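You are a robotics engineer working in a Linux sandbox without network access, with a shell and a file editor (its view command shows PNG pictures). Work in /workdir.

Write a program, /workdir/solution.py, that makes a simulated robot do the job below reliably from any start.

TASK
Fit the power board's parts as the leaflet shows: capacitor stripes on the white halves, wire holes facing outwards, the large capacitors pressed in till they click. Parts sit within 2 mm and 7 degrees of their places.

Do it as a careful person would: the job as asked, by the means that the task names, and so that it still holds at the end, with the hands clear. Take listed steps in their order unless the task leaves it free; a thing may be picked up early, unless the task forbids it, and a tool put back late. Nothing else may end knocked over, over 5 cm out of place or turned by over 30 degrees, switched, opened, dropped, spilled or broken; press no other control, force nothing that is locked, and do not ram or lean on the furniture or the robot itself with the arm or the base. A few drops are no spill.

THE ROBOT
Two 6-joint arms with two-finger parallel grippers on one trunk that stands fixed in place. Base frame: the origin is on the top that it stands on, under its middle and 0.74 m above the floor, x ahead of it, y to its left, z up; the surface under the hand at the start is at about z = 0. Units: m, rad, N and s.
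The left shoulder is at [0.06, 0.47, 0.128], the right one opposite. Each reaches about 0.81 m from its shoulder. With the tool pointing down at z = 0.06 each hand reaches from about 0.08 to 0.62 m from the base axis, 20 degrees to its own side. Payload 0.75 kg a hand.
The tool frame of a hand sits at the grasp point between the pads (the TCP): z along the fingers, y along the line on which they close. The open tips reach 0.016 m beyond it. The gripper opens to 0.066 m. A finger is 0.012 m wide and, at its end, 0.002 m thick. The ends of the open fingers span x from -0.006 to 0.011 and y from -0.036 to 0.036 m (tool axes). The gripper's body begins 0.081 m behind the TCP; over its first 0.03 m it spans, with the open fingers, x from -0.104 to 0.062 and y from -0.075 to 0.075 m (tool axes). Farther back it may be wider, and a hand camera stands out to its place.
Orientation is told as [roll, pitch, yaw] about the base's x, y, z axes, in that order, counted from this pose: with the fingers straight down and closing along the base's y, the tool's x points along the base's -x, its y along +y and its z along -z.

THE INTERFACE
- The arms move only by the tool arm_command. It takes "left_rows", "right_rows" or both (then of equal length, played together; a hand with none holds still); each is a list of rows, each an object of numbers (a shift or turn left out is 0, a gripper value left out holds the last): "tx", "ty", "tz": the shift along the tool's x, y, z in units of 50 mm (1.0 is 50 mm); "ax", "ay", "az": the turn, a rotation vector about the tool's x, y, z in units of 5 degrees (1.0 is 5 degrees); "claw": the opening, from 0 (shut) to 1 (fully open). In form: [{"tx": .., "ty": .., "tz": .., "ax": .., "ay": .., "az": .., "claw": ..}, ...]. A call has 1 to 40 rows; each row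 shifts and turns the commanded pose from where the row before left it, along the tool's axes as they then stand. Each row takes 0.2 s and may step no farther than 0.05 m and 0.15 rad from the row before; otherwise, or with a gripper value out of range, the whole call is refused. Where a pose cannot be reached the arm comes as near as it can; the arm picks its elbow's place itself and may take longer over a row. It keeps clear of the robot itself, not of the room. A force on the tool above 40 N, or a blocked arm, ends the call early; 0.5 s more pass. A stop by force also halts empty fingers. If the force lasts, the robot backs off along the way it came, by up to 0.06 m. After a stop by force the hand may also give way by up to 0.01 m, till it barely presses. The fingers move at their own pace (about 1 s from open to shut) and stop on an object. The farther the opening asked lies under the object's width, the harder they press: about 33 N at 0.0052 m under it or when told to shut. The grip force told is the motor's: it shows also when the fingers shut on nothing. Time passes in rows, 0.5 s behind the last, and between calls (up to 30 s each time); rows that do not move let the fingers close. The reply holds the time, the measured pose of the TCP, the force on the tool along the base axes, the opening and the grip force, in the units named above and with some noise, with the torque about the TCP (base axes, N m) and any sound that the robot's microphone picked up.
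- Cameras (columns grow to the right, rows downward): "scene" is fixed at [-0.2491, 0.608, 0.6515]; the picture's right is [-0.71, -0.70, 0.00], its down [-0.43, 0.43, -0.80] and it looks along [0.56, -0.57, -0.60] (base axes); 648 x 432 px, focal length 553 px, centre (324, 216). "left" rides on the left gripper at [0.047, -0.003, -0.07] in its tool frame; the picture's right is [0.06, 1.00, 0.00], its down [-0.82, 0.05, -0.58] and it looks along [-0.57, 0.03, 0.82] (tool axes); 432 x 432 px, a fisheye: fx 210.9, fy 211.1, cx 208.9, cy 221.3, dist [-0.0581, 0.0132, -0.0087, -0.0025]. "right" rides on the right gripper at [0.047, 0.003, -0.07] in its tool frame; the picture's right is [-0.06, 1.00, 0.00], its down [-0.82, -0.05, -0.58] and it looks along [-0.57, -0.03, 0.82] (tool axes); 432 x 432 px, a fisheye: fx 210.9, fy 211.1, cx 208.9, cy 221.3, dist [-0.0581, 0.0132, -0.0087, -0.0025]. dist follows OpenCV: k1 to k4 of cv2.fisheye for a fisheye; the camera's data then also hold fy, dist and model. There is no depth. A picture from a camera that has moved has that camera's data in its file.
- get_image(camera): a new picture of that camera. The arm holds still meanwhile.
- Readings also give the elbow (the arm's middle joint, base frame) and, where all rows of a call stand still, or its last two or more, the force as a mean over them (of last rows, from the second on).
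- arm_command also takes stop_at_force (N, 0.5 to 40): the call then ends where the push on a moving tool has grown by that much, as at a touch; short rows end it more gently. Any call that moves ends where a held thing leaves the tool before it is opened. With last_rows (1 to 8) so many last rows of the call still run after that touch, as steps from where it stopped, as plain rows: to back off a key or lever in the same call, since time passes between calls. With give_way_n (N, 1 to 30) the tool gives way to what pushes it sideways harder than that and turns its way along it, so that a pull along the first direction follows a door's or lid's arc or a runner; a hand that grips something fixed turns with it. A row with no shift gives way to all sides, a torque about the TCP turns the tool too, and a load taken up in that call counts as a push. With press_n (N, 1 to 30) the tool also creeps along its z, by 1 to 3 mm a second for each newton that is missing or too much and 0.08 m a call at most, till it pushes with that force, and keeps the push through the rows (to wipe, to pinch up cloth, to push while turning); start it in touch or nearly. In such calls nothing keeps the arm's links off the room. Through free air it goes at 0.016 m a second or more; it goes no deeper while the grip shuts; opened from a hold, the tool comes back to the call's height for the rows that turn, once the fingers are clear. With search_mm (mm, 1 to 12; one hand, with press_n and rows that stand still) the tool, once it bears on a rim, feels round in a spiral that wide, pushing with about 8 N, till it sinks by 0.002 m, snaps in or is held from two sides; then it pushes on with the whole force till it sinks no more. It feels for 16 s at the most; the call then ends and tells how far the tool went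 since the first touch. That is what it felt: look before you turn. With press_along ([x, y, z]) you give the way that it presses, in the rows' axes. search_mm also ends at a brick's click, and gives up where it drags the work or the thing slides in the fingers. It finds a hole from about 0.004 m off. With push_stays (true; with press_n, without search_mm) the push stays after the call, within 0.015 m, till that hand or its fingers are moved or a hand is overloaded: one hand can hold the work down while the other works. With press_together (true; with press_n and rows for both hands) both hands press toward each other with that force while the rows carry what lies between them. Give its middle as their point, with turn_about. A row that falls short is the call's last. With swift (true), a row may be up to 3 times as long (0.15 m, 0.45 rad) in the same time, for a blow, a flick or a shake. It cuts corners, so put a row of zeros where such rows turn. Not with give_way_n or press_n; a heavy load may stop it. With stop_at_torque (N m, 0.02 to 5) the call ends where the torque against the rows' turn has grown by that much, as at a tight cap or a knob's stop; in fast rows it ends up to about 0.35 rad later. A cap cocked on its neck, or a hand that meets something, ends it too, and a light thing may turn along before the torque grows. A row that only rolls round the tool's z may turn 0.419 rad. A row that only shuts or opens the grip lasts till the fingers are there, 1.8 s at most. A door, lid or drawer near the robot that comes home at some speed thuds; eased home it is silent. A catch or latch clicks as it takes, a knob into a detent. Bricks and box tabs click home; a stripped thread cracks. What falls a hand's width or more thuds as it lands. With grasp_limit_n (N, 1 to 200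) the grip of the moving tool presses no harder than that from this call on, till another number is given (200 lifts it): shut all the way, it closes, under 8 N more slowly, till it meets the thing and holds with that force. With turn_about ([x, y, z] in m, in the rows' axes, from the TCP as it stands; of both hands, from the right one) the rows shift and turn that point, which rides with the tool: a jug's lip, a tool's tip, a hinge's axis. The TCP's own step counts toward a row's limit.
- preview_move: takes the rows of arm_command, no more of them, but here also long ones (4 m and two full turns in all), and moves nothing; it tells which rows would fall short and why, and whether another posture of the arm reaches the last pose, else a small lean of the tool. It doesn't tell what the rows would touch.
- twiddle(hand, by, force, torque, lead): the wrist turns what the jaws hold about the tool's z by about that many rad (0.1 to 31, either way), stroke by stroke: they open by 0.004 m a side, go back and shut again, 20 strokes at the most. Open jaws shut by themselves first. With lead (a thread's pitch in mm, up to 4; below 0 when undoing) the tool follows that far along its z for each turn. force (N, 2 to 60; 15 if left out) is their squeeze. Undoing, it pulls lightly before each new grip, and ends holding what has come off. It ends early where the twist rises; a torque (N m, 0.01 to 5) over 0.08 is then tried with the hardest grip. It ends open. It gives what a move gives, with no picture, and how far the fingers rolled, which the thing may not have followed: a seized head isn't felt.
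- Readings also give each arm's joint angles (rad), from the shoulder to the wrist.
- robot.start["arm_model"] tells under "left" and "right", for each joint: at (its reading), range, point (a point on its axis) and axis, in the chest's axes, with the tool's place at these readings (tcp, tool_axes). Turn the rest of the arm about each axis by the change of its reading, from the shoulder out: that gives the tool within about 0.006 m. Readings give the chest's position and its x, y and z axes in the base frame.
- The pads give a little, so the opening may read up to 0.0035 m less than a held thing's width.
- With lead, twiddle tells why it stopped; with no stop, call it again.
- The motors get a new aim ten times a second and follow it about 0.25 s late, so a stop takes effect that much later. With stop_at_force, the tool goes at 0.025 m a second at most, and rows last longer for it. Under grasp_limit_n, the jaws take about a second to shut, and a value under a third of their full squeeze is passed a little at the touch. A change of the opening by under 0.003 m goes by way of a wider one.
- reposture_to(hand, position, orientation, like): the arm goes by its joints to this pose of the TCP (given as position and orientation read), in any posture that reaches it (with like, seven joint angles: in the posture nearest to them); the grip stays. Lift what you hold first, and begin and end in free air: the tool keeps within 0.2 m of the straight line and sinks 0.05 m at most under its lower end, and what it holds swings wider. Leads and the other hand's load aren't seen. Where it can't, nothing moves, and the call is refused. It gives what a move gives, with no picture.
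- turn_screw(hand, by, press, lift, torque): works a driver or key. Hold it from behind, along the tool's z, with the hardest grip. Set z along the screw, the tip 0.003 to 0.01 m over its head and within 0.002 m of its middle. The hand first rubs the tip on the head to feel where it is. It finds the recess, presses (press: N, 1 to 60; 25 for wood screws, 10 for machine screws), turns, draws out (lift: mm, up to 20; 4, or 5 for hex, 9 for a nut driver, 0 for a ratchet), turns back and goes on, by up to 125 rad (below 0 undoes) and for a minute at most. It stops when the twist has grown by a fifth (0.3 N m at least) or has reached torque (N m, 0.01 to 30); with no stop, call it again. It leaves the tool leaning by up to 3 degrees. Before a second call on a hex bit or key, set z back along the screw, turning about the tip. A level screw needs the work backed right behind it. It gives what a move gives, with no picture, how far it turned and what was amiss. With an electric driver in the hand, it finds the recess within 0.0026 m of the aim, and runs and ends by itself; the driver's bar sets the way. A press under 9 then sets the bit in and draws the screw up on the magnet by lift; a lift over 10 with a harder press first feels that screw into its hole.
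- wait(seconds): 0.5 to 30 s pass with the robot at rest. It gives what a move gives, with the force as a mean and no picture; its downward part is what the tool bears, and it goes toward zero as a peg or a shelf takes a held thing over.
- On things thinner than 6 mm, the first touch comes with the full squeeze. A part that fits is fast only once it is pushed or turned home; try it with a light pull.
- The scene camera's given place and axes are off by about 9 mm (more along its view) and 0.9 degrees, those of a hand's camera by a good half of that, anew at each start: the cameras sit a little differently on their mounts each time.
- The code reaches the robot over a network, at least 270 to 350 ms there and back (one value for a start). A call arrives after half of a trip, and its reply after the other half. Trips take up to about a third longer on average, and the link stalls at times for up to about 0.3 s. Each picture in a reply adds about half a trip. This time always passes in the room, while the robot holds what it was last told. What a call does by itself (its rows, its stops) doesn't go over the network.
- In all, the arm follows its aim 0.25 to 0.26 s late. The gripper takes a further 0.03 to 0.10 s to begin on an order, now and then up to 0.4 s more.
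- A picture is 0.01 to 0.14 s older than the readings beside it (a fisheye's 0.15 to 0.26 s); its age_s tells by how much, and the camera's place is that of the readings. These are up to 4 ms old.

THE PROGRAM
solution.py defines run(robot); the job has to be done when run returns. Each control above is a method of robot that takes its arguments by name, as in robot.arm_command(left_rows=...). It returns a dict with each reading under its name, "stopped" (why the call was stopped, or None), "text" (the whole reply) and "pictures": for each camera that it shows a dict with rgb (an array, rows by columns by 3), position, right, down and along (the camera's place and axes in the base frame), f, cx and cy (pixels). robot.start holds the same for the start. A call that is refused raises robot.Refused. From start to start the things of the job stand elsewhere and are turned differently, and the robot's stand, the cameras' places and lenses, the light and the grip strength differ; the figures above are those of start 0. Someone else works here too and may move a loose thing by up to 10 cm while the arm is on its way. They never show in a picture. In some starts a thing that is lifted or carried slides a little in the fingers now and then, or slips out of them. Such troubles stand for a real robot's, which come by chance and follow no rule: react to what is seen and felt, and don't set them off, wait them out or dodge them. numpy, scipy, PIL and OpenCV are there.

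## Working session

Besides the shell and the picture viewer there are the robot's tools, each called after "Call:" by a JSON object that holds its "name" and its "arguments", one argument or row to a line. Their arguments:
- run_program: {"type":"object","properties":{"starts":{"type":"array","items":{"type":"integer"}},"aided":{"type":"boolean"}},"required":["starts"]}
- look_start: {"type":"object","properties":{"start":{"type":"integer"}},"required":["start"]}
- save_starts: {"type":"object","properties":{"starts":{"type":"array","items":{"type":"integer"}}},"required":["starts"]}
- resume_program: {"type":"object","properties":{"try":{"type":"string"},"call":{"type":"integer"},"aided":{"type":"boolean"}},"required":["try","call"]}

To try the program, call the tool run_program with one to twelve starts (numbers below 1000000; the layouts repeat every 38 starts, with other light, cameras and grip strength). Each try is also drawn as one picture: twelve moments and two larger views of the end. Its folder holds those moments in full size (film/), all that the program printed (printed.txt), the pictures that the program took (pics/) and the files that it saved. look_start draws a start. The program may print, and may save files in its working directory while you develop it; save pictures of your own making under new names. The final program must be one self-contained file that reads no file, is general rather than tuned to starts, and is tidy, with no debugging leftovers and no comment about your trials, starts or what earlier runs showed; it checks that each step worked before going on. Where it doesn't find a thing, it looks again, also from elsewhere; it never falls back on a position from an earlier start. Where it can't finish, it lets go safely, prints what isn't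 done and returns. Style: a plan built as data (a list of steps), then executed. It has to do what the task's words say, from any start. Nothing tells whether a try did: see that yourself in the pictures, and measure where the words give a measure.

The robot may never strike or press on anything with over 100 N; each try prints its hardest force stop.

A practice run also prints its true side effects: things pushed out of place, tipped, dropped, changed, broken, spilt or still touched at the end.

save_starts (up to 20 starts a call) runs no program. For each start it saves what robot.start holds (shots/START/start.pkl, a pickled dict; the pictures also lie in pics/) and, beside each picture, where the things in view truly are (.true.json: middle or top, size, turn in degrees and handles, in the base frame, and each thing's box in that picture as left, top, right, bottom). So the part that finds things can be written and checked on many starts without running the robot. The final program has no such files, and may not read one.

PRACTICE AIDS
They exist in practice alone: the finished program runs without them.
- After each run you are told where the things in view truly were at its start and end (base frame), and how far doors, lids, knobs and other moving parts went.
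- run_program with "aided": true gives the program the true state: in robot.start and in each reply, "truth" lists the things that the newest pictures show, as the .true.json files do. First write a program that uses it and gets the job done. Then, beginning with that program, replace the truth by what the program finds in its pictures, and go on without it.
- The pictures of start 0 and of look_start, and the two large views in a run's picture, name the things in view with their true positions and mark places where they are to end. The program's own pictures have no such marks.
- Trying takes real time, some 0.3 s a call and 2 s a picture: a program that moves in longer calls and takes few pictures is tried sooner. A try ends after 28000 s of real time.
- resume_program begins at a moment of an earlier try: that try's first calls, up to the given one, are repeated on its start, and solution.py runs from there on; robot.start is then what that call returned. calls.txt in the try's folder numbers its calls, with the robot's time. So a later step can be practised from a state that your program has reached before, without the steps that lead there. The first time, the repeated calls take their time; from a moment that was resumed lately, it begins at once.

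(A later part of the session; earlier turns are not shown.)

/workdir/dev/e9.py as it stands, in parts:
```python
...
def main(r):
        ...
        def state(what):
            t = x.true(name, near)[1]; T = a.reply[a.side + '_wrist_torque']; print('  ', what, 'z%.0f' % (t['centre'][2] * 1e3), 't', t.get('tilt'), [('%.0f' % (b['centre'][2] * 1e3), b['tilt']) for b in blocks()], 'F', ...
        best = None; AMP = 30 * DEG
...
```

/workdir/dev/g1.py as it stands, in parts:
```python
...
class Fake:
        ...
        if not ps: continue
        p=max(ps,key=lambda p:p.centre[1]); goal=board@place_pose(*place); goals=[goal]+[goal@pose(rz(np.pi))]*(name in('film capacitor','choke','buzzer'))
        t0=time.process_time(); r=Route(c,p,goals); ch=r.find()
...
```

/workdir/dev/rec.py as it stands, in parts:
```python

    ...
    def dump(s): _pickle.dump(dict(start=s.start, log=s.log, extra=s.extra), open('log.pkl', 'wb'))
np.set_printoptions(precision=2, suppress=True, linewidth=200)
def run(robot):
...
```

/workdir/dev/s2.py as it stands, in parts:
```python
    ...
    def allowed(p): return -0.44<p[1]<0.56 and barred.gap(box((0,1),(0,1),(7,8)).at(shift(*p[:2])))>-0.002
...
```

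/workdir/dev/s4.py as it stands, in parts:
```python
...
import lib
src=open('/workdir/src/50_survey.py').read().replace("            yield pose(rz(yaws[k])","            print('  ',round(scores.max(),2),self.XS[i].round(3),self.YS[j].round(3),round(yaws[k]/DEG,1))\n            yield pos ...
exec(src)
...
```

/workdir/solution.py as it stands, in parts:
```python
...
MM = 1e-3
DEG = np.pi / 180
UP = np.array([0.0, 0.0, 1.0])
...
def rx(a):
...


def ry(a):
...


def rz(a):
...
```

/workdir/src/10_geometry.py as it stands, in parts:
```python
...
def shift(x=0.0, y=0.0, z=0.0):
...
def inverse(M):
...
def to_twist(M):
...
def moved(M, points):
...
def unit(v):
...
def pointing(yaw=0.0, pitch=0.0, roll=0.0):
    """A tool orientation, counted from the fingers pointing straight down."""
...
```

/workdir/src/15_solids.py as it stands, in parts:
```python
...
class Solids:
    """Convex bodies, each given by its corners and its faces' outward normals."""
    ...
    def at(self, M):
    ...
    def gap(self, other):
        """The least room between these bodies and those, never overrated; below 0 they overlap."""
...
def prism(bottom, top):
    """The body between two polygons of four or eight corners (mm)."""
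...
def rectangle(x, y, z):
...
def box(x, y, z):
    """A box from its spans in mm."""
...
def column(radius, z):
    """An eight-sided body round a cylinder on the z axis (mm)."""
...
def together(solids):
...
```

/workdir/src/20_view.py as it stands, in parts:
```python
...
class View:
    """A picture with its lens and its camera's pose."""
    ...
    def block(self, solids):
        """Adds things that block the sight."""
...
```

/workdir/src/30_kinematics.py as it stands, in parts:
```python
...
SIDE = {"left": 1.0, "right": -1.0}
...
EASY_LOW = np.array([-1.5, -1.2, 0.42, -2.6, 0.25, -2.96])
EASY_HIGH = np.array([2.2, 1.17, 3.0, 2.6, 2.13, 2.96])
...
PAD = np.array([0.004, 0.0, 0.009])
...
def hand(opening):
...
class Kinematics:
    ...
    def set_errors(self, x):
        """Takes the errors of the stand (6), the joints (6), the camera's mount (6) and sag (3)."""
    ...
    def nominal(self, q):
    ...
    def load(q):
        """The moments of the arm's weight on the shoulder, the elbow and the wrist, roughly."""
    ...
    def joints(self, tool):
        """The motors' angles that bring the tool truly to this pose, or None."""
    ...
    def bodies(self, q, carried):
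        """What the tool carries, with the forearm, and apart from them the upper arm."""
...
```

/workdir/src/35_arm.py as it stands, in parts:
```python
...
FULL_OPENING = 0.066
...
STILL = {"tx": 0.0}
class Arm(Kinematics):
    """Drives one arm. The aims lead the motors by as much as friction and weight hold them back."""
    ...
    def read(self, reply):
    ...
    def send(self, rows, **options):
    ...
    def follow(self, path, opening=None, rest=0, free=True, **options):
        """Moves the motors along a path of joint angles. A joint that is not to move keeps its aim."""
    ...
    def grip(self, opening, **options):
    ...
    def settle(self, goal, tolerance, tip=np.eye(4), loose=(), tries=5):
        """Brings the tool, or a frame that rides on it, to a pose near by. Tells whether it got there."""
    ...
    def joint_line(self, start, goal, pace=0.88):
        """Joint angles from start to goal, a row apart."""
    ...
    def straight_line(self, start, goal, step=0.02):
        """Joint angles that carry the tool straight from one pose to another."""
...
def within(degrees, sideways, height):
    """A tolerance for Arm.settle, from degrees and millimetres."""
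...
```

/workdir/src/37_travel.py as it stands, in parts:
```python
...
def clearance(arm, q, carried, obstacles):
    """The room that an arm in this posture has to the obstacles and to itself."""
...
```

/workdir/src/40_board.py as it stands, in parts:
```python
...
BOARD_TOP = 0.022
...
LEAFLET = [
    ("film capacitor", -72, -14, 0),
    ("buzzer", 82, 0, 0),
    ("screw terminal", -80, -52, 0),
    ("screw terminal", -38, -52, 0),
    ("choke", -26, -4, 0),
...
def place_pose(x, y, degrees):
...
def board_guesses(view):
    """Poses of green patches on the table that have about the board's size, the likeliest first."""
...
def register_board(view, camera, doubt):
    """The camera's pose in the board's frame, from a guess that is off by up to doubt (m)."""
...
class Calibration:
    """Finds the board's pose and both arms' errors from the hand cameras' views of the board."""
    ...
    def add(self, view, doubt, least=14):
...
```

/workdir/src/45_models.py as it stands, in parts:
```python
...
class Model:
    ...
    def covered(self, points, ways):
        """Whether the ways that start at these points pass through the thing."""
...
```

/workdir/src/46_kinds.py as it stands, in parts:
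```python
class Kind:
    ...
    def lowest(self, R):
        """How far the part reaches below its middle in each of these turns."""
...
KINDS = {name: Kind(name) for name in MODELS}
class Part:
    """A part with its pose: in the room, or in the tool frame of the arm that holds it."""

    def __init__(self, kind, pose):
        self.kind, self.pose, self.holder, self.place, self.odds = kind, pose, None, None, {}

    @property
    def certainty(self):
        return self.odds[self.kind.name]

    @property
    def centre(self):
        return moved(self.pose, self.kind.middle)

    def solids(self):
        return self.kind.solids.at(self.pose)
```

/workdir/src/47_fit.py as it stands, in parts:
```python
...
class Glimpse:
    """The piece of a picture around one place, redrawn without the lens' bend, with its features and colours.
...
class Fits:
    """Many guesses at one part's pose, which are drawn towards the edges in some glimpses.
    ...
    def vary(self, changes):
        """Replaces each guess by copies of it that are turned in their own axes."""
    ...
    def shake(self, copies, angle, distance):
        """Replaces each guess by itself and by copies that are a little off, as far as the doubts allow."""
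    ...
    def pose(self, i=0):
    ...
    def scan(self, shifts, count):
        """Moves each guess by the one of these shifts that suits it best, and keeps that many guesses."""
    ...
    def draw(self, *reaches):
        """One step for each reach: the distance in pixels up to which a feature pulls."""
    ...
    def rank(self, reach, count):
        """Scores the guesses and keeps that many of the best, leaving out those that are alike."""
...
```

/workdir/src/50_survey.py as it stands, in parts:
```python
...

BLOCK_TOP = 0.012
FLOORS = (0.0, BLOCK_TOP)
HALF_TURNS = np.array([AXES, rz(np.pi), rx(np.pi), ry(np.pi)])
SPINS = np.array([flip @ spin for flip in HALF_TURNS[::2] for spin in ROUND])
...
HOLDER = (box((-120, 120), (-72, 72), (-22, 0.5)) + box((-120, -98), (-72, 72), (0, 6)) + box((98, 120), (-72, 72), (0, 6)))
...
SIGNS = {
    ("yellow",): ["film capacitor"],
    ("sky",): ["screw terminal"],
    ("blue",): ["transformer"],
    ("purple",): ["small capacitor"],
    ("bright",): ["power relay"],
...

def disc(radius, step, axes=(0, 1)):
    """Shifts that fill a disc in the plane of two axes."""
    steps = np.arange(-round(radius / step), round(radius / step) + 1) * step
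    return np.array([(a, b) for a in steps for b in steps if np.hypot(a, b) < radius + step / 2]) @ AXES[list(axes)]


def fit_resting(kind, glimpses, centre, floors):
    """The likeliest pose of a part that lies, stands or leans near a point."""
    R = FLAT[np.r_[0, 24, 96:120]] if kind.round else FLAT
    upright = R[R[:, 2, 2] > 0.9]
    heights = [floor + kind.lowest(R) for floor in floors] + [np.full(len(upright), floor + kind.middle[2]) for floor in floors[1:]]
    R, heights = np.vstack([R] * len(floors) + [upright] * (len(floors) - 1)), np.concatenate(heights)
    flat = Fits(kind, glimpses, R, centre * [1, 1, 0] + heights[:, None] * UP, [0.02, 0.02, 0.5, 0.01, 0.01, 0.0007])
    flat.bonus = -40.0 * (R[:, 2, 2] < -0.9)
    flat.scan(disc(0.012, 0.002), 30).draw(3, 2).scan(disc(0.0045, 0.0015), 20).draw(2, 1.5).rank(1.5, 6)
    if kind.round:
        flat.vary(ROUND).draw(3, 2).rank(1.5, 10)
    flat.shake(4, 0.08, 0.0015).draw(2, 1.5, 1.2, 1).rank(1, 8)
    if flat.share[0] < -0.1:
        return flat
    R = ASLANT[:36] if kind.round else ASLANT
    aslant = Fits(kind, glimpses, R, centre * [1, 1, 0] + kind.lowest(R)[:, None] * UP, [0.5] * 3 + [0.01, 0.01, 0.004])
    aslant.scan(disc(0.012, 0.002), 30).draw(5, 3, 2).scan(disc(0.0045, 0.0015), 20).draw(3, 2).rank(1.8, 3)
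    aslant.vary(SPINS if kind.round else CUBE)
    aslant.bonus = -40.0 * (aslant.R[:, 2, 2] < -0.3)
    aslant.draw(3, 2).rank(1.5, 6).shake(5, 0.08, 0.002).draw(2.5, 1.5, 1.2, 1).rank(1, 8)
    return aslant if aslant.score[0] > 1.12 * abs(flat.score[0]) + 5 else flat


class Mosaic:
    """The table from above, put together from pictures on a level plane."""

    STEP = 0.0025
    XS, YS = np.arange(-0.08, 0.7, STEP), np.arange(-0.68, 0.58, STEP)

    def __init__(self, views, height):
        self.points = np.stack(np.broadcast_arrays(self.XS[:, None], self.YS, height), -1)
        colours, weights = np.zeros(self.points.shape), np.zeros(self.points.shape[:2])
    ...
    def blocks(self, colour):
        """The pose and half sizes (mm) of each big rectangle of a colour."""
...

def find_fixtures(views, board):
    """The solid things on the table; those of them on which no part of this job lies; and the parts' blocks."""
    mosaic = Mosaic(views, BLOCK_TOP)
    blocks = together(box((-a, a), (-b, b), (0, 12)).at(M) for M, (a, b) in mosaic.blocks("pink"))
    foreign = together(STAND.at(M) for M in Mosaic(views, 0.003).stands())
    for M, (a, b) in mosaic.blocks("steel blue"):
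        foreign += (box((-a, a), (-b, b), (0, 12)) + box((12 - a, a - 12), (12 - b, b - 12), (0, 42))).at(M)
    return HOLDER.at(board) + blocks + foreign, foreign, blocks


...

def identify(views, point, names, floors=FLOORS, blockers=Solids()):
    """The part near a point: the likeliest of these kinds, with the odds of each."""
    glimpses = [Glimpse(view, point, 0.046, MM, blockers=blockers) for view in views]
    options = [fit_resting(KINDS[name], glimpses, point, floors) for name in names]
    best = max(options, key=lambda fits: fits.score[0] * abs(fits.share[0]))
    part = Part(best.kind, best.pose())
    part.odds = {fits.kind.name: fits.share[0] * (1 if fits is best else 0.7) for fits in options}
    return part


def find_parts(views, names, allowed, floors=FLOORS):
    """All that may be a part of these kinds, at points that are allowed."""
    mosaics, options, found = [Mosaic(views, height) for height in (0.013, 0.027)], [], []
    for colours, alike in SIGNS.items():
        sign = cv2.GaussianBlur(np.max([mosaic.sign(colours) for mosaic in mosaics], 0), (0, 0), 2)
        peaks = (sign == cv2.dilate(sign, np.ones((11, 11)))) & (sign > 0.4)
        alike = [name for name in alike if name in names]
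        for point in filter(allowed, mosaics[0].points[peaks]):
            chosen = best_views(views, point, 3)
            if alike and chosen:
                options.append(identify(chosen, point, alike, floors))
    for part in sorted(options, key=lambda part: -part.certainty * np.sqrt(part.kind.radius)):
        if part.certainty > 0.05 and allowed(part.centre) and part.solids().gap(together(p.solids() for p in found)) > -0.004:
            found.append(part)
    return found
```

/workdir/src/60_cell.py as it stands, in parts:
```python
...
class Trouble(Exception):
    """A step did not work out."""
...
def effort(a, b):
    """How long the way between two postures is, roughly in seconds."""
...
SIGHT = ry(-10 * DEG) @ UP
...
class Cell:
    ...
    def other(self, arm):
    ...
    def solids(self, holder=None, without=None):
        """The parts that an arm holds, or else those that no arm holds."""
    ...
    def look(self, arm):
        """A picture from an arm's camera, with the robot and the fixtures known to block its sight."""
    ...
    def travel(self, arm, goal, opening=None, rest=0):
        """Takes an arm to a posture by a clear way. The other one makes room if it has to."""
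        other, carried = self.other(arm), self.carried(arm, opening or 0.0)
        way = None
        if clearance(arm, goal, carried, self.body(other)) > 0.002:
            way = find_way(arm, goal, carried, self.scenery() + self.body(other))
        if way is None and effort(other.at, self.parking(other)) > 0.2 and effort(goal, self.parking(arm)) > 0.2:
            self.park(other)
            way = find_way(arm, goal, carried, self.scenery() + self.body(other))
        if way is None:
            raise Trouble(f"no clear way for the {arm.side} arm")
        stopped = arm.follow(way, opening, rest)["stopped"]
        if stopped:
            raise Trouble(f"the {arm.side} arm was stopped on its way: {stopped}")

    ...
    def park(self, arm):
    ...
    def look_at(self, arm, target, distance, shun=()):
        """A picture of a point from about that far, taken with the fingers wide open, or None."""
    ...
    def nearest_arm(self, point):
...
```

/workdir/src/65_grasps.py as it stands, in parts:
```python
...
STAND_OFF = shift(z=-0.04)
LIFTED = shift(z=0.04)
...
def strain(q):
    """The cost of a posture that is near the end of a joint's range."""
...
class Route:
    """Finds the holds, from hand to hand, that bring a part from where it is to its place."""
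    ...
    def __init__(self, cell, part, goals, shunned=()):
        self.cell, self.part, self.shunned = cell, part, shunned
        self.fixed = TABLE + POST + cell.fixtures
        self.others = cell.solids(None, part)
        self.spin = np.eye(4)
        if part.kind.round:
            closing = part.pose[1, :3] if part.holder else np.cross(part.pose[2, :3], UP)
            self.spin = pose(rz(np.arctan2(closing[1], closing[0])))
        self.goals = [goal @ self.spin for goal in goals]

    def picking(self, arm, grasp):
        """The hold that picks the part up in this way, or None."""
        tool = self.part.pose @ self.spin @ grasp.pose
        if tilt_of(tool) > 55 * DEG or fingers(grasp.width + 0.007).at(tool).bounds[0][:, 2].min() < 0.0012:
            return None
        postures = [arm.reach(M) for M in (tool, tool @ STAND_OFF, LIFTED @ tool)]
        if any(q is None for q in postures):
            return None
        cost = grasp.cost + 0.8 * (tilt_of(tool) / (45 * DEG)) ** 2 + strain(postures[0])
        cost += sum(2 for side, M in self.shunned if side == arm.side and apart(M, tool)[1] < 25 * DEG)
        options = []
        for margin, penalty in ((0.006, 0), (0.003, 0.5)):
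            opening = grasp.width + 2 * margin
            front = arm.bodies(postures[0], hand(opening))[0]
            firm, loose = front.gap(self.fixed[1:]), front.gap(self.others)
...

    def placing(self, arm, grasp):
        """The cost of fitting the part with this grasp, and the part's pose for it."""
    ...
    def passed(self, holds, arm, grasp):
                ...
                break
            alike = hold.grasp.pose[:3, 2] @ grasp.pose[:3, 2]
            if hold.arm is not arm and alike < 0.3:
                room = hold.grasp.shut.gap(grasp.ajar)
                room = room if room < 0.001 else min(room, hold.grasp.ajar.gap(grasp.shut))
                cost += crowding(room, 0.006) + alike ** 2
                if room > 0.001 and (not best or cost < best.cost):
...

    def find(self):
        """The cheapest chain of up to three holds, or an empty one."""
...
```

```bash
cd /workdir; python - <<'E'
p='/workdir/src/50_survey.py'; s=open(p).read()
s=s.replace("BLOCK_TOP = 0.012\nFLOORS = (0.0, BLOCK_TOP)\n","BLOCK_TOP = 0.012\n")
s=s.replace('''    heights = [floor + kind.lowest(R) for floor in floors] + [np.full(len(upright), floor + kind.middle[2]) for floor in floors[1:]]
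    R, heights = np.vstack([R] * len(floors) + [upright] * (len(floors) - 1)), np.concatenate(heights)
''','''    sunk = [floor for floor in floors if floor > 0]
    heights = [floor + kind.lowest(R) for floor in floors] + [np.full(len(upright), floor + kind.middle[2]) for floor in sunk]
    R, heights = np.vstack([R] * len(floors) + [upright] * len(sunk)), np.concatenate(heights)
''')
s=s.replace("centre * [1, 1, 0] + kind.lowest(R)[:, None] * UP, [0.5] * 3","centre * [1, 1, 0] + (min(floors) + kind.lowest(R))[:, None] * UP, [0.5] * 3")
s=s.replace("def identify(views, point, names, floors=FLOORS, blockers=Solids()):","def identify(views, point, names, floors, blockers=Solids()):")
s=s.replace('''def find_parts(views, names, allowed, floors=FLOORS):
    """All that may be a part of these kinds, at points that are allowed."""''','''def find_parts(views, names, floors_at):
    """All that may be a part of these kinds. floors_at tells the heights on which one may lie at a point."""''')
s=s.replace("for point in filter(allowed, mosaics[0].points[peaks]):","for point in filter(floors_at, mosaics[0].points[peaks]):").replace("identify(chosen, point, alike, floors))","identify(chosen, point, alike, floors_at(point)))").replace("and allowed(part.centre) and","and floors_at(part.centre) and")
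s=s.replace('''def find_fixtures(views, board):
    """The solid things on the table; those of them on which no part of this job lies; and the parts' blocks."""''','''def find_fixtures(views):
    """The parts' blocks, and the solid things on which no part of this job lies."""''').replace("    return HOLDER.at(board) + blocks + foreign, foreign, blocks\n","    return blocks, foreign\n")
open(p,'w').write(s)
p='/workdir/src/60_cell.py'; s=open(p).read()
s=s.replace('''        if way is None and effort(other.at''','''        if way is None and not self.solids(other).corners.size and effort(other.at''')
open(p,'w').write(s)
E
cat > src/62_bench.py <<'E'


# ---------------------------------------------------------------- looking round

# Yaw, pitch and roll (degrees), distance and aim beside the board's middle (m), for the right arm.
CALIBRATION_POSES = [(150, 20, 0, 0.09, 0, -0.04), (110, -10, 15, 0.11, 0, 0.02), (70, 25, -20, 0.1, -0.02, -0.04),
                     (30, -15, 20, 0.09, 0.02, 0), (0, 10, 0, 0.13, 0, -0.03), (20, 30, 10, 0.08, 0, -0.05),
                     (-80, 0, 35, 0.1, 0, -0.03)]
# Points that spread over each arm's half of the table, for the left arm.
SURVEY_POINTS = [(0.34, 0.08), (0.48, 0.08), (0.48, 0.24), (0.48, 0.4), (0.34, 0.42), (0.34, 0.24),
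                 (0.2, 0.36), (0.2, 0.22), (0.06, 0.24), (0.12, 0.08)]
WORK_AREA = box((-50, 680), (-440, 565), (-10, 100))
SURE = 0.25


def speck(point):
    return box((0, 1), (0, 1), (7, 8)).at(shift(*point[:2]))


class Bench(Cell):
    """Finds the board, the fixtures and the parts."""

    def __init__(self, robot):
        super().__init__(robot)
        self.calibration, self.blocks, self.foreign = None, Solids(), Solids()

    @property
    def board(self):
        return self.calibration.board

    def board_aims(self):
        """Points at which to look for the board, the likeliest first."""
        if self.calibration:
            return [self.board[:3, 3]] * 4
        guesses = board_guesses(View(self.robot.get_image(camera="scene")["pictures"]["scene"]))
        return [M[:3, 3] for M in guesses[:1]] + [(x, y, BOARD_TOP) for x in (0.25, 0.36) for y in (0, 0.12, -0.12)]

    def sight_board(self, arm):
        """Takes pictures till one shows the board's holes."""
        aims, shun = self.board_aims(), []
        for _ in range(10):
            view = self.look_at(arm, aims[0], 0.19, shun) if aims else None
            guesses = board_guesses(view) if view else []
            for guess in guesses:
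                calibration = self.calibration or Calibration(self.arms, guess)
                if calibration.add(view, 0.06 if self.calibration else 0.02):
                    self.calibration = calibration
                    return
            aims, shun = [M[:3, 3] for M in guesses[:1]] + aims[1:], shun[-1:] + [view] * bool(view)
        raise Trouble(f"the {arm.side} camera did not find the board")

    def calibrate(self):
        """Learns the board's pose and the arms' errors from views of the board."""
        for arm in self.arms:
            self.park(arm)
        for arm in self.arms:
            self.sight_board(arm)
            count = 1
            for yaw, pitch, roll, distance, dx, dy in CALIBRATION_POSES:
                R = pointing(arm.sign * yaw * DEG, pitch * DEG, arm.sign * roll * DEG)
                point = self.board[:3, 3] + (dx, arm.sign * dy, 0) - R @ ry(-27 * DEG) @ UP * distance
                q = arm.reach(pose(R, np.maximum(point, (-1, -1, 0.085))))
                if q is not None and clearance(arm, q, self.carried(arm), self.scenery()) > 0.005:
                    self.travel(arm, q, rest=3)
                    count += self.calibration.add(arm.look(), 0.03 if count < 2 else 0.014)
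            self.park(arm)
            if count < 4:
                raise Trouble(f"the {arm.side} camera saw too little of the board")

    def floors_at(self, point):
        """The heights on which a part may lie at a point: none where it can't be one of this job's."""
        here = speck(point)
        mounts = column(62, (0, 90)) + together(
            (column(122, (-128, 0)) + box((-250, 0), (-118, 118), (-128, 0))).at(shift(*arm.shoulder)) for arm in self.arms)
        if WORK_AREA.gap(here) > 0 or (self.foreign + mounts).gap(here) < -0.002:
            return []
        rooms = {BLOCK_TOP: self.blocks.gap(here), BOARD_TOP: HOLDER.at(self.board).gap(here)}
        beneath = [height for height, room in rooms.items() if room < 0.012]
        reach = abs(moved(inverse(self.board), point)[:2]) - (0.1, 0.05)
        return beneath if reach.max() < 0 else [0.0] + beneath

    def pictures_of(self, points, distance):
        views = [self.look_at(self.nearest_arm((x, y, 0)), (x, y, 0), distance) for x, y in points]
        return [view for view in views if view]

    def survey(self):
        """Looks over the whole table for the fixtures and the loose parts."""
        views = []
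        for arm in self.arms:
            views += self.pictures_of([(x, y * SIDE[arm.side]) for x, y in SURVEY_POINTS], 0.24)
            self.park(arm)
        if not self.blocks.corners.size:
            self.blocks, self.foreign = find_fixtures(views)
            self.fixtures = self.screens = HOLDER.at(self.board) + self.blocks + self.foreign
            for view in views:
                view.block(self.screens)
        holder = HOLDER.at(self.board)
        self.renew(views, list(KINDS), lambda point: holder.gap(speck(point)) > -0.002)

    def search(self, name, point):
        """Looks round a point for the parts that look like one kind."""
        steps = np.array([(0, 0), (0.08, 0), (0, 0.08), (-0.08, 0), (0, -0.08)])
        views = self.pictures_of(np.clip(point[:2] + steps, (0.05, -0.4), (0.55, 0.5)), 0.2)
        self.renew(views, alike(name), lambda other: np.linalg.norm((other - point)[:2]) < 0.18)

    def renew(self, views, names, covered):
        """Replaces the loose parts of these kinds in a region by those that the pictures show."""
        self.parts = [part for part in self.parts if not (part.loose and part.kind.name in names and covered(part.centre))]
        known, holder = self.solids(), HOLDER.at(self.board)
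        for part in find_parts(views, names, lambda point: covered(point) and known.gap(speck(point)) > 0 and self.floors_at(point)):
            on_board = holder.gap(speck(part.centre)) < -0.002
            if part.solids().gap(known) > -0.004 and (part.certainty > SURE or not on_board):
                self.parts.append(part)

    def examine(self, part):
        """Takes a close look at what may be a part, and notes what is there instead of it."""
        self.parts.remove(part)
        neighbours, point = self.solids(), part.centre
        self.parts.append(part)
        views = []
        for _ in range(2):
            views += filter(None, [self.look_at(self.nearest_arm(point), point, 0.14, views)])
        self.parts.remove(part)
        if views:
            found = identify(views, point, alike(part.kind.name), self.floors_at(point) or [0.0], neighbours)
            if found.certainty > SURE:
                found.odds = {found.kind.name: found.certainty}
                self.parts.append(found)
                return found
        return None

    def locate(self, name, wanted):
        """A loose part of a kind, of which so many are left: the leftmost. It looks ever wider for one."""
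        lost = []
        for widen in (lambda: [self.search(name, point) for point in lost], self.survey, None):
            while hopes := sorted((part for part in self.parts if part.loose and part.odds.get(name, 0) > 0.05),
                                  key=lambda part: -part.odds[name]):
                part = max([part for part in hopes[:wanted] if part.odds[name] > SURE] or hopes[:1], key=lambda part: part.centre[1])
                found = self.examine(part)
                if found and found.kind.name == name:
                    return found
                if not found and part.certainty > SURE:
                    lost.append(part.centre)
            if widen:
                widen()
        raise Trouble(f"no {name} was found")
E
python - <<'E'
p='/workdir/src/50_survey.py'; s=open(p).read()
s=s.replace('''def disc(radius''','''def alike(name):
    """The kinds that have the same colour as this one."""
    return next(names for names in SIGNS.values() if name in names)


def disc(radius''')
s=s.replace("    for colours, alike in SIGNS.items():","    for colours, kinds in SIGNS.items():").replace("        alike = [name for name in alike if name in names]\n","        kinds = [name for name in kinds if name in names]\n").replace("if alike and chosen","if kinds and chosen").replace("identify(chosen, point, alike,","identify(chosen, point, kinds,")
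open(p,'w').write(s)
p='/workdir/src/46_kinds.py'; s=open(p).read()
s=s.replace('''    @property
    def certainty''','''    @property
    def loose(self):
        return self.holder is None and self.place is None

    @property
    def certainty''')
open(p,'w').write(s)
p='/workdir/src/65_grasps.py'; s=open(p).read()
s=s.replace("alike = hold","parallel = hold").replace("and alike < 0.3","and parallel < 0.3").replace("+ alike ** 2","+ parallel ** 2")
s=s.replace('''        self.goals = [goal @ self.spin for goal in goals]
''','''        self.goals = [goal @ self.spin for goal in goals]
        foot = part.centre[2] - part.kind.lowest(part.pose[None, :3, :3])[0]
        self.rest = shift(z=-foot * (abs(foot) < 0.004)) @ part.pose @ self.spin
''').replace("        tool = self.part.pose @ self.spin @ grasp.pose\n","        tool = self.rest @ grasp.pose\n")
open(p,'w').write(s)
E
cat > src/70_handling.py <<'E'


# ---------------------------------------------------------------- handling a part

ROLLS = np.array([-135, -45, 45, 135]) * DEG
ROLLING_HAND = column(118, (-145, -84)) + column(84, (-225, -62)) + prism(
    rectangle((-45, 45), (-45, 45), -64), rectangle((-30, 30), (-30, 30), 20))
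MEETINGS = sorted(((psi / 50) ** 2 + (chi / 40) ** 2 + (tip / 25) ** 2 + ((z - 0.1) / 0.07) ** 2 + 8 * dx, dx, z,
                   rz(psi * DEG) @ ry(chi * DEG) @ rx(tip * DEG))
                  for psi in (0, 20, -21, 42, -43, 64, -65) for chi in (0, 22, -23, 46, -47, 90, -91, 179)
                  for tip in (0, 16, -17) for z in (0.1, 0.135, 0.18, 0.25) for dx in (0, 0.04, 0.12)
                  ) if False else []


def meeting_options():
    """Costs, places and turns for two hands that meet, the best first."""
    options = [((swing / 50) ** 2 + (lean / 40) ** 2 + (tip / 25) ** 2 + ((z - 0.1) / 0.07) ** 2 + 8 * dx,
                np.array([dx, 0, z]), rz(swing * DEG) @ ry(lean * DEG) @ rx(tip * DEG))
               for swing in (0, 20, -20, 40, -40, 60, -60) for lean in (0, 22, -22, 45, -45, 90, -90, 180)
               for tip in (0, 15, -15) for z in (0.1, 0.135, 0.18, 0.25) for dx in (0, 0.04, 0.12)]
    return sorted(options, key=lambda option: option[0])


MEETINGS = meeting_options()


def same_spin(seen, before):
    """A round part's pose, turned about its own axis to lie as near as it can to an earlier one."""
    R = seen[:3, :3].T @ before[:3, :3]
    return seen @ pose(rz(np.arctan2(R[1, 0] - R[0, 1], R[0, 0] + R[1, 1])))


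class Hands(Bench):
    """Picks parts up, looks at them in the hand and passes them on."""

    @staticmethod
    def where(part):
        return part.holder.here() @ part.pose if part.holder else part.pose

    def spot(self, arm, part):
        """The pose of a part right before the fingers, as this arm's camera sees it."""
        kind, before = part.kind, self.where(part)
        view, centre = self.look(arm), moved(before, part.kind.middle)
        glimpse = Glimpse(view, centre, kind.radius + 0.018, 0.1 * MM, blockers=self.solids(None, part))
        doubt = [0.05] * 3 + [0.004] * 3 if part.holder else [0.03, 0.03, 0.1, 0.004, 0.004, 0.0012]
        fits = Fits(kind, [glimpse], before[:3, :3], centre, doubt).shake(8, 0.05, 0.002)
        fits.scan(disc(0.007, 0.001) @ glimpse.axes.T, 8).draw(3, 2).shake(4, 0.04, 0.001).draw(2, 1.5, 1.2, 1).rank(1, 1)
        self.last = fits
        if fits.share[0] < 0.1:
            raise Trouble(f"the {kind.name} is no longer where it was")
        return same_spin(fits.pose(), before) if kind.round else fits.pose()

    def close_on(self, hold, part, grasp):
        """Brings a hand's fingers round a part, guided by its camera, and shuts them."""
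        arm = hold.arm
        q = arm.reach(self.where(part) @ grasp @ STAND_OFF)
        if q is None:
            raise Trouble(f"the {arm.side} arm does not reach the {part.kind.name}")
        self.travel(arm, q, hold.opening, rest=2)
        seen = self.spot(arm, part)
        tool = seen @ grasp
        near = tool @ shift(z=-0.004)
        self.move(arm, [tool @ shift(z=-0.028), near], rest=1)
        self.move(arm, [tool], rest=1)
        arm.settle(tool, within(2.5, 1.3, 1), tries=2)
        arm.grip(0.0)
        if not -0.0045 < arm.opening - hold.grasp.width < 0.002:
            self.let_go(arm, hold.opening)
            raise Trouble(f"the fingers missed the {part.kind.name}")
        return inverse(arm.here()) @ seen

    def move(self, arm, tools, step=0.012, **options):
        """Moves a tool in straight lines through these poses."""
        path = [q for a, b in zip([arm.here()] + tools, tools) for q in arm.straight_line(a, b, step)]
        if any(q is None for q in path):
            raise Trouble(f"the {arm.side} arm does not reach far enough")
        self.heed(arm, arm.follow(path, **options))

    def heed(self, arm, reply):
        if reply["stopped"]:
            raise Trouble(f"the {arm.side} arm was stopped: {reply['stopped']}")

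    def let_go(self, arm, opening):
        """Opens the fingers and draws them back."""
        arm.grip(opening)
        self.move(arm, [arm.here() @ STAND_OFF], step=0.02)

    def pick(self, hold, part, grasp):
        part.pose, part.holder = self.close_on(hold, part, grasp), hold.arm
        self.move(hold.arm, [LIFTED @ hold.arm.here()])

    def meeting(self, giver, relative, fit):
        """Postures for both arms in which the taker's tool has this pose in the giver's, and which fit accepts."""
        taker, a, b = self.other(giver), UP, relative[:3, 2]
        across = unit(a - b)
        down = unit(a + b + 1e-3 * np.cross(across, AXES[0] + AXES[1] / 3))
        own = np.stack([np.cross(across, down), across, down], 1)
        ideal = np.diag([-giver.sign, giver.sign, -1.0]) @ own.T
        ground = np.array([self.board[0, 3] - 0.125, 0, 0])
        scenery, best = self.scenery(), (np.inf, None)
        for cost, place, turned in MEETINGS:
            if cost >= best[0]:
                break
            tool = pose(turned @ ideal, ground + place)
            mine = giver.joints(tool)
            theirs = None if mine is None else taker.reach(tool @ relative)
            if theirs is not None:
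                cost += strain(theirs) + fit(mine, theirs, scenery)
                best = min(best, (cost, (mine, theirs)), key=lambda option: option[0])
        if not np.isfinite(best[0]):
            raise Trouble("the hands find no place to meet")
        return best[1]

    def inspect(self, part):
        """Measures how a part sits in the fingers, from the other camera's views of it as the wrist rolls."""
        giver, kind = part.holder, part.kind
        taker = self.other(giver)
        centre = UP * part.centre[2]
        R = ry(100 * DEG)
        relative = pose(R, centre - R @ (SIGHT * 0.115 + taker.mount[:3, 3]))

        def fit(mine, theirs, scenery):
            if np.any(mine[:5] < EASY_LOW[:5]) or np.any(mine[:5] > EASY_HIGH[:5]):
                return np.inf
            rolling = ROLLING_HAND + part.solids()
            room = min(clearance(giver, mine, rolling, scenery), clearance(taker, theirs, hand(FULL_OPENING), scenery))
            return strain(np.r_[mine[:5], 0]) if room > 0.012 else np.inf

        mine, theirs = self.meeting(giver, relative, fit)
        rolls = ROLLS[::1 if giver.at[5] < 0 else -1]
        self.travel(giver, np.r_[mine[:5], rolls[0]], rest=2)
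        self.travel(taker, theirs, FULL_OPENING, rest=2)
        glimpses = [Glimpse(self.look(giver), part.centre, kind.radius + 0.02, 0.15 * MM, giver.here())]
        for roll in rolls:
            if roll != rolls[0]:
                self.heed(giver, giver.follow(giver.joint_line(giver.at, np.r_[giver.at[:5], roll]), rest=2))
            glimpses.append(Glimpse(self.look(taker), part.centre, kind.radius + 0.022, 0.15 * MM, giver.here(), True))
        fits = fit_held(kind, glimpses, part.pose)
        self.last = fits
        if fits.share[0] < 0.15:
            raise Trouble(f"the {kind.name} does not show in the fingers")
        part.pose = fits.pose()

    def hand_over(self, hold, part, grasp):
        giver, taker = part.holder, hold.arm
        relative = part.pose @ grasp

        def fit(mine, theirs, scenery):
            tool = giver.tool(mine)
            back, away = taker.reach(tool @ relative @ STAND_OFF), giver.reach(tool @ STAND_OFF)
            if back is None or away is None or giver.reach(tool) is None:
                return np.inf
            carried = self.carried(giver), hand(hold.opening)
            room = min(clearance(giver, mine, carried[0], scenery), clearance(taker, theirs, carried[1], scenery),
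                       clearance(giver, away, carried[0], scenery), clearance(taker, back, carried[1], scenery))
            return strain(mine) if room > 0.012 else np.inf

        mine, theirs = self.meeting(giver, relative, fit)
        self.travel(giver, mine, rest=1)
        seen = self.close_on(hold, part, grasp)
        part.pose, part.holder = seen, taker
        self.let_go(giver, giver.opening + 0.01)
E
python - <<'E'
p='/workdir/src/70_handling.py'; s=open(p).read()
a=s.index("MEETINGS = sorted("); b=s.index("def meeting_options")
s=s[:a]+"\n\n"+s[b:]
open(p,'w').write(s)
p='/workdir/src/50_survey.py'; s=open(p).read()
s=s.replace('''class Mosaic:''','''def fit_held(kind, glimpses, guess):
    """The likeliest pose of a part between the pads, in the tool's frame. It may have slid, or be the other way round."""
    swings = np.array([ry(angle * DEG) @ guess[:3, :3] for angle in (0, -12, 12, -25, 25, -45, 45, 90)])
    fits = Fits(kind, glimpses, swings, moved(guess, kind.middle) * [1, 0, 1], [0.1, 0.2, 0.1, 0.005, 0.0007, 0.005])
    fits.vary(HALF_TURNS[::2] if kind.round else HALF_TURNS).shake(2, 0, 0)
    fits.strayed[:, 6:9] = np.random.default_rng(0).normal(size=(len(fits.R), 3)) * 0.002
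    fits.scan(disc(0.008, 0.002, (0, 2)), 24).draw(6, 4, 3, 2).rank(1.8, 3)
    fits.vary(SPINS if kind.round else HALF_TURNS).draw(3, 2).rank(1.5, 4)
    return fits.shake(4, 0.06, 0.001).draw(2, 1.5, 1.2, 1, 0.8).rank(1, 4)


class Mosaic:''')
open(p,'w').write(s)
E
cat > src/75_fitting.py <<'E'


# ---------------------------------------------------------------- fitting a part to the board

PIN_TIPS = shift(z=-PIN_LENGTH * MM)


class Fitter(Hands):
    """Puts held parts into the board."""

    def push(self, arm, force, **options):
        """Presses the tool straight down."""
        along = (arm.nominal(arm.aim)[:3, :3].T @ -UP).tolist()
        return arm.send([STILL] * 5, press_n=force, press_along=along, **options)

    def insert(self, part, goal):
        arm, grasp = part.holder, inverse(part.pose)
        self.travel(arm, arm.reach(LIFTED @ goal @ grasp))
        hover = shift(z=PIN_LENGTH * MM + 0.003) @ goal
        self.move(arm, [hover @ grasp], rest=2)
        self.stage("hover", part, goal)
        arm.settle(hover @ PIN_TIPS, within(1.5, 0.5, 1.5), part.pose @ PIN_TIPS)
        self.stage("settled", part, goal)
        self.push(arm, 8)
        self.stage("pushed", part, goal)
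        if self.where(part)[2, 3] - goal[2, 3] > 0.003:
            self.push(arm, 10, search_mm=4)
            self.stage("searched", part, goal)
        self.push(arm, 25)
        self.stage("pressed", part, goal)
        part.pose, part.holder, part.place = self.where(part), None, goal
        self.let_go(arm, arm.opening + 0.007)
E
cat > dev/hooks.py <<'E'

def sounds(rep): return [l for l in rep['text'].split('\n') if not l.startswith(('left', 'right', 'chest', 'clock', 'stopped in'))]
def keep(r, what, obj):
    r.extra.setdefault('kept', []).append((what, len(r.log), obj))
def pack(fits):
    return dict(kind=fits.kind.name, R=fits.R, centre=fits.centre, strayed=fits.strayed, firmness=fits.firmness, score=fits.score, share=fits.share, glimpses=[g.args for g in fits.glimpses])
_ginit = Glimpse.__init__
def _ginit2(self, view, centre, radius, slide, frame=np.eye(4), swayed=False, blockers=Solids()):
    _ginit(self, view, centre, radius, slide, frame, swayed, blockers); B = view.blockers + blockers
    self.args = (getattr(view, 'call', None), view.pose, (B.corners.astype(np.float32), B.normals.astype(np.float32)), centre, radius, slide, frame, swayed)
Glimpse.__init__ = _ginit2
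_look = Arm.look
def _look2(self):
    v = _look(self); v.call = len(self.robot.log); self.robot.log[-1]['pose'] = v.pose; return v
Arm.look = _look2
def true_of(r, name, near):
    for e in r.log[::-1]:
        if e['kind'] == 'pic':
            ts = [t for t in e['rep'].get('truth', []) if t['name'] == name]
            return min(ts, key=lambda t: np.linalg.norm(np.array(t['centre']) - near), default=None)
def clock(r): return '%4.0f' % r.last.get('clock', 0)
def desc(h): G = h.grasp.pose; return '%s(%.0f,%.0f,h%.0f)' % (h.arm.side[0], np.arccos(np.clip(-G[2, 2], -1, 1)) / DEG, np.arctan2(G[1, 1], G[0, 1]) / DEG % 180, moved(G, PAD)[2] / MM)
E
cat > dev/j1.py <<'E'

def stage(self, what, part, goal):
    r = self.robot; a = part.holder; e = to_twist(inverse(goal) @ self.where(part) @ PIN_TIPS); s = ''
    if what == 'hover':
        v = self.look(a); cam, info, n = register_board(v, inverse(self.board) @ v.pose, 0.003)
        B = v.pose @ inverse(cam); s = 'board %d %s' % (n, (to_twist(inverse(goal) @ B @ inverse(self.board) @ goal) / np.repeat([DEG, MM], 3)).round(1))
    print(clock(r), '   ', what, (e[:3] / DEG).round(1), (e[3:] / MM + [0, 0, 6]).round(1), s, *(sounds(a.reply) if what in ('pushed', 'searched', 'pressed') else []), 'F%.0f' % a.reply[a.side + '_contact_force'][2])
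Fitter.stage = stage
def main(r):
    c = Fitter(r); c.calibrate(); c.survey(); print(clock(r), 'survey', len(c.parts), 'cpu %.0f' % time.process_time())
    r.extra['errors'] = {a.side: a.errors for a in c.arms}; r.extra['board'] = c.board
    for i, (name, *place) in enumerate(LEAFLET):
        goal = c.board @ place_pose(*place); goals = [goal] + [goal @ pose(rz(np.pi))] * (name in ('film capacitor', 'choke', 'buzzer')); part = None
        try:
            part = c.locate(name, sum(n == name for n, *_ in LEAFLET[i:]))
            if part.pose[2, 2] > 0.95 and c.blocks.gap(speck(part.centre)) < 0: print('wedged', name); part.place = 1; continue
            for _ in range(5):
                route = Route(c, part, goals); ch = route.find()
                if not ch: raise Trouble('no route')
                if part.holder is None:
                    print(clock(r), name, part.centre.round(3), 't%.0f' % (np.arccos(part.pose[2, 2]) / DEG), '%.2f' % part.certainty, *map(desc, ch))
                    c.pick(ch[0], part, route.spin @ ch[0].grasp.pose)
                elif len(ch) > 1: c.hand_over(ch[1], part, route.spin @ ch[1].grasp.pose)
                else: c.insert(part, route.placing(ch[0].arm, ch[0].grasp)[1]); break
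                keep(r, 'spot', pack(c.last)); f = c.last; before = part.pose; c.inspect(part); keep(r, 'held', pack(c.last)); e = to_twist(part.pose @ shift(*part.kind.middle) @ inverse(before @ shift(*part.kind.middle)))
                print(clock(r), '    spot %.2f' % f.share[0], (f.strayed[0, 3:6] / MM).round(1), 'held %.2f' % c.last.share[0], c.last.score[:2].round(), (e[:3] / DEG).round(), ((part.centre - moved(before, part.kind.middle)) / MM).round(1), 'sway', (c.last.strayed[0, 6:9] / MM).round(1))
            a = c.nearest_arm(goal[:3, 3]); r.tag = 'after'; c.look(a); t = true_of(r, name, goal[:3, 3]); r.tag = None
            if t: print('      true', ((np.array(t['centre']) - moved(goal, [0, 0, (KINDS[name].size[2] - 0.006) / 2])) / MM).round(), t['yaw'], t['tilt'])
        except Trouble as e:
            print(clock(r), 'TROUBLE', name, e)
            if hasattr(c, 'last'): keep(r, 'trouble', pack(c.last))
            for a in c.arms:
                if part and part.holder is a: a.grip(0.066); c.parts.remove(part)
    print('cpu %.0f' % time.process_time())
E
cd dev; cat > g2.py <<'E'
from g1 import *
# dry test of the meeting search
start,err,board,fix,P=pickle.load(open(f'/workdir/tmp/scene36.pkl','rb'))
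c=Fitter(Fake(start)); c.fixtures=Solids(*fix); c.parts=[Part(KINDS[n],M) for n,M in P]; c.calibration=Calibration(c.arms,board)
for a in c.arms: a.set_errors(err[a.side])
class Done(Exception): pass
m0=c.meeting
def m(g,rel,fit):
    t0=time.process_time(); mine,theirs=m0(g,rel,fit); o=c.other(g)
    print('     ',g.side,g.tool(mine)[:3,3].round(2),g.tool(mine)[:3,2].round(1),o.tool(theirs)[:3,2].round(1),mine.round(1),theirs.round(1),'gap %.3f'%together(g.bodies(mine,ROLLING_HAND)).gap(together(o.bodies(theirs,hand(0.066)))),'%.1fs'%(time.process_time()-t0)); raise Done
c.meeting=m
for name,*place in LEAFLET:
    p=max([p for p in c.parts if p.kind.name==name and p.place is None],key=lambda p:p.centre[1]); goal=board@place_pose(*place)
    r=Route(c,p,[goal]); ch=r.find(); print(name,*map(desc,ch))
    for i,h in enumerate(ch):
        G=r.spin@h.grasp.pose
        try:
            if i: c.hand_over(h,p,G)
        except Done: pass
        p.holder,p.pose=h.arm,inverse(G); h.arm.opening=h.grasp.width
        try:
            if i==0: c.inspect(p)
        except Done: pass
    p.pose=goal; p.place=place; p.holder=None
E
python g2.py
```

```text
film capacitor r(lean 90, 0, h5, 0.8) l(lean 0, 90, h14, 4.4)
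      right [0.1  0.   0.14] [-0.3  0.7 -0.6] [ 0.3 -0.7 -0.6] [ 1.3  0.1  2.1  1.2  0.5 -1.5] [ 1.7 -0.1  2.3 -1.2  0.4 -1.6] gap 0.013 0.0s
      right [0.1 0.  0.1] [-0.3  0.7 -0.7] [-0.3 -0.7 -0.7] [1.3 0.1 2.1 1.3 0.5 2. ] [1.3 0.1 2.2 1.2 0.5 0.4] gap -0.031 0.0s
buzzer r(lean 0, 150, h9, 0.7)
      right [0.1  0.   0.14] [-0.3  0.7 -0.6] [ 0.3 -0.7 -0.6] [ 1.3  0.1  2.1  1.2  0.5 -1.5] [ 1.7 -0.1  2.3 -1.2  0.4 -1.7] gap 0.012 0.0s
screw terminal l(lean 105, 0, h4, 1.2) r(lean 0, 90, h12, 4.9)
      left [0.1  0.   0.13] [-0.3 -0.7 -0.6] [ 0.3  0.7 -0.6] [ 1.3  0.1  2.   1.1  0.5 -1.5] [ 1.7 -0.1  2.3 -1.1  0.4 -1.7] gap 0.012 0.0s
      left [0.1 0.  0.1] [-0.2 -0.8 -0.6] [-0.2  0.8 -0.6] [1.3 0.1 2.2 1.7 0.4 1.6] [ 1.2  0.1  2.3  1.8  0.5 -0.1] gap -0.024 0.0s
screw terminal l(lean 105, 0, h4, 0.8) r(lean 0, 90, h12, 4.5)
      left [0.1  0.   0.13] [-0.3 -0.7 -0.6] [ 0.3  0.7 -0.6] [ 1.3  0.1  2.   1.1  0.5 -1.5] [ 1.7 -0.1  2.3 -1.1  0.4 -1.7] gap 0.012 0.0s
      left [0.1 0.  0.1] [-0.2 -0.8 -0.6] [-0.2  0.8 -0.6] [1.3 0.1 2.2 1.7 0.4 1.6] [ 1.2  0.1  2.3  1.8  0.5 -0.1] gap -0.024 0.0s
choke l(lean 0, 90, h11, 0.4)
      left [0.1  0.   0.13] [-0.3 -0.7 -0.6] [ 0.3  0.7 -0.6] [ 1.3  0.1  2.   1.1  0.5 -1.5] [ 1.7 -0.1  2.3 -1.1  0.4 -1.7] gap 0.008 0.0s
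small capacitor l(lean 60, 0, h21, 1.7) r(lean 135, 90, h5, 5.4) l(lean 0, 0, h20, 9.7)
      left [0.1  0.   0.13] [-0.3 -0.7 -0.6] [ 0.3  0.7 -0.6] [ 1.3  0.1  2.   1.1  0.5 -1.5] [ 1.7 -0.1  2.3 -1.1  0.4 -1.7] gap 0.014 0.0s
      left [0.1  0.   0.13] [-0.2 -0.8 -0.5] [-0.2  0.8 -0.5] [1.3 0.1 2.2 1.6 0.4 2.5] [ 1.2 -0.   2.3  1.7  0.5 -2.7] gap -0.009 0.0s
      right [0.1 0.  0.1] [-0.3  0.9 -0.4] [ 0.3 -0.9 -0.4] [ 1.2  0.2  2.2  2.1  0.7 -2.5] [ 1.7  0.1  2.4 -2.4  0.6 -2. ] gap -0.010 0.0s
small capacitor r(lean 60, 0, h21, 1.7) l(lean 135, 90, h5, 5.4) r(lean 0, 0, h20, 9.7)
      right [0.1  0.   0.14] [-0.3  0.7 -0.6] [ 0.3 -0.7 -0.6] [ 1.3  0.1  2.1  1.2  0.5 -1.5] [ 1.7 -0.1  2.3 -1.2  0.4 -1.6] gap 0.016 0.0s
      right [0.1 0.  0.1] [-0.2  0.8 -0.5] [-0.2 -0.8 -0.5] [ 1.3  0.1  2.2  2.   0.5 -2.6] [1.3 0.1 2.3 1.9 0.5 2.5] gap -0.019 0.0s
      left [0.1 0.  0.1] [-0.3 -0.9 -0.4] [ 0.3  0.9 -0.4] [1.2 0.2 2.2 2.  0.7 0.7] [ 1.6  0.1  2.4 -2.3  0.6 -2.1] gap -0.002 0.0s
power relay l(lean 0, 0, h12, 0.2)
      left [0.1  0.   0.13] [-0.3 -0.7 -0.6] [ 0.3  0.7 -0.6] [ 1.3  0.1  2.   1.1  0.5 -1.5] [ 1.7 -0.1  2.3 -1.1  0.4 -1.7] gap 0.008 0.0s
power relay r(lean 15, 90, h12, 0.3)
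      right [0.1  0.   0.14] [-0.3  0.7 -0.6] [ 0.3 -0.7 -0.6] [ 1.3  0.1  2.1  1.2  0.5 -1.5] [ 1.7 -0.1  2.3 -1.2  0.4 -1.7] gap 0.010 0.0s
power relay r(lean 0, 0, h12, 0.2)
      right [0.1  0.   0.14] [-0.3  0.7 -0.6] [ 0.3 -0.7 -0.6] [ 1.3  0.1  2.1  1.2  0.5 -1.5] [ 1.7 -0.1  2.3 -1.2  0.4 -1.7] gap 0.010 0.0s
transformer l(lean 0, 90, h11, 0.2)
      left [0.1  0.   0.13] [-0.3 -0.7 -0.6] [ 0.3  0.7 -0.6] [ 1.3  0.1  2.   1.1  0.5 -1.5] [ 1.7 -0.1  2.3 -1.1  0.4 -1.7] gap 0.005 0.0s
heat sink l(lean 120, 0, h3, 1.5) r(lean 0, 90, h14, 4.8)
      left [0.1  0.   0.13] [-0.3 -0.7 -0.6] [ 0.3  0.7 -0.6] [ 1.3  0.1  2.   1.1  0.5 -1.5] [ 1.7 -0.1  2.3 -1.1  0.4 -1.6] gap 0.018 0.0s
      left [0.1 0.  0.1] [-0.3 -0.8 -0.5] [ 0.3  0.8 -0.5] [1.3 0.2 2.2 1.8 0.6 0.9] [ 1.6  0.   2.3 -2.1  0.5 -2.3] gap -0.014 0.0s
large capacitor l(lean 0, 0, h15, 0.4)
      left [0.1  0.   0.13] [-0.3 -0.7 -0.6] [ 0.3  0.7 -0.6] [ 1.3  0.1  2.   1.1  0.5 -1.5] [ 1.7 -0.1  2.3 -1.   0.4 -1.8] gap 0.003 0.0s
large capacitor l(lean 90, 0, h5, 0.7) r(lean 0, 90, h15, 4.1)
      left [0.1  0.   0.13] [-0.3 -0.7 -0.6] [ 0.3  0.7 -0.6] [ 1.3  0.1  2.   1.1  0.5 -1.5] [ 1.7 -0.1  2.3 -1.1  0.4 -1.7] gap 0.008 0.0s
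      left [0.1 0.  0.1] [-0.3 -0.7 -0.7] [-0.3  0.7 -0.7] [1.3 0.1 2.1 1.2 0.5 2. ] [1.2 0.1 2.2 1.3 0.5 0.4] gap -0.031 0.0s
```

```bash
cd /workdir/dev; cat > mk.sh <<'E'
#!/bin/bash
cd /workdir/dev; cat ../src/*.py rec.py hooks.py "$@" > ../solution.py; python -c "import ast;ast.parse(open('/workdir/solution.py').read())"; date
E
chmod +x mk.sh; sed -i 's/^np.set_printoptions(precision=2/np.set_printoptions(legacy="1.25",precision=3/' rec.py; ./mk.sh j1.py
```

```text
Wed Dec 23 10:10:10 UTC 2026
```

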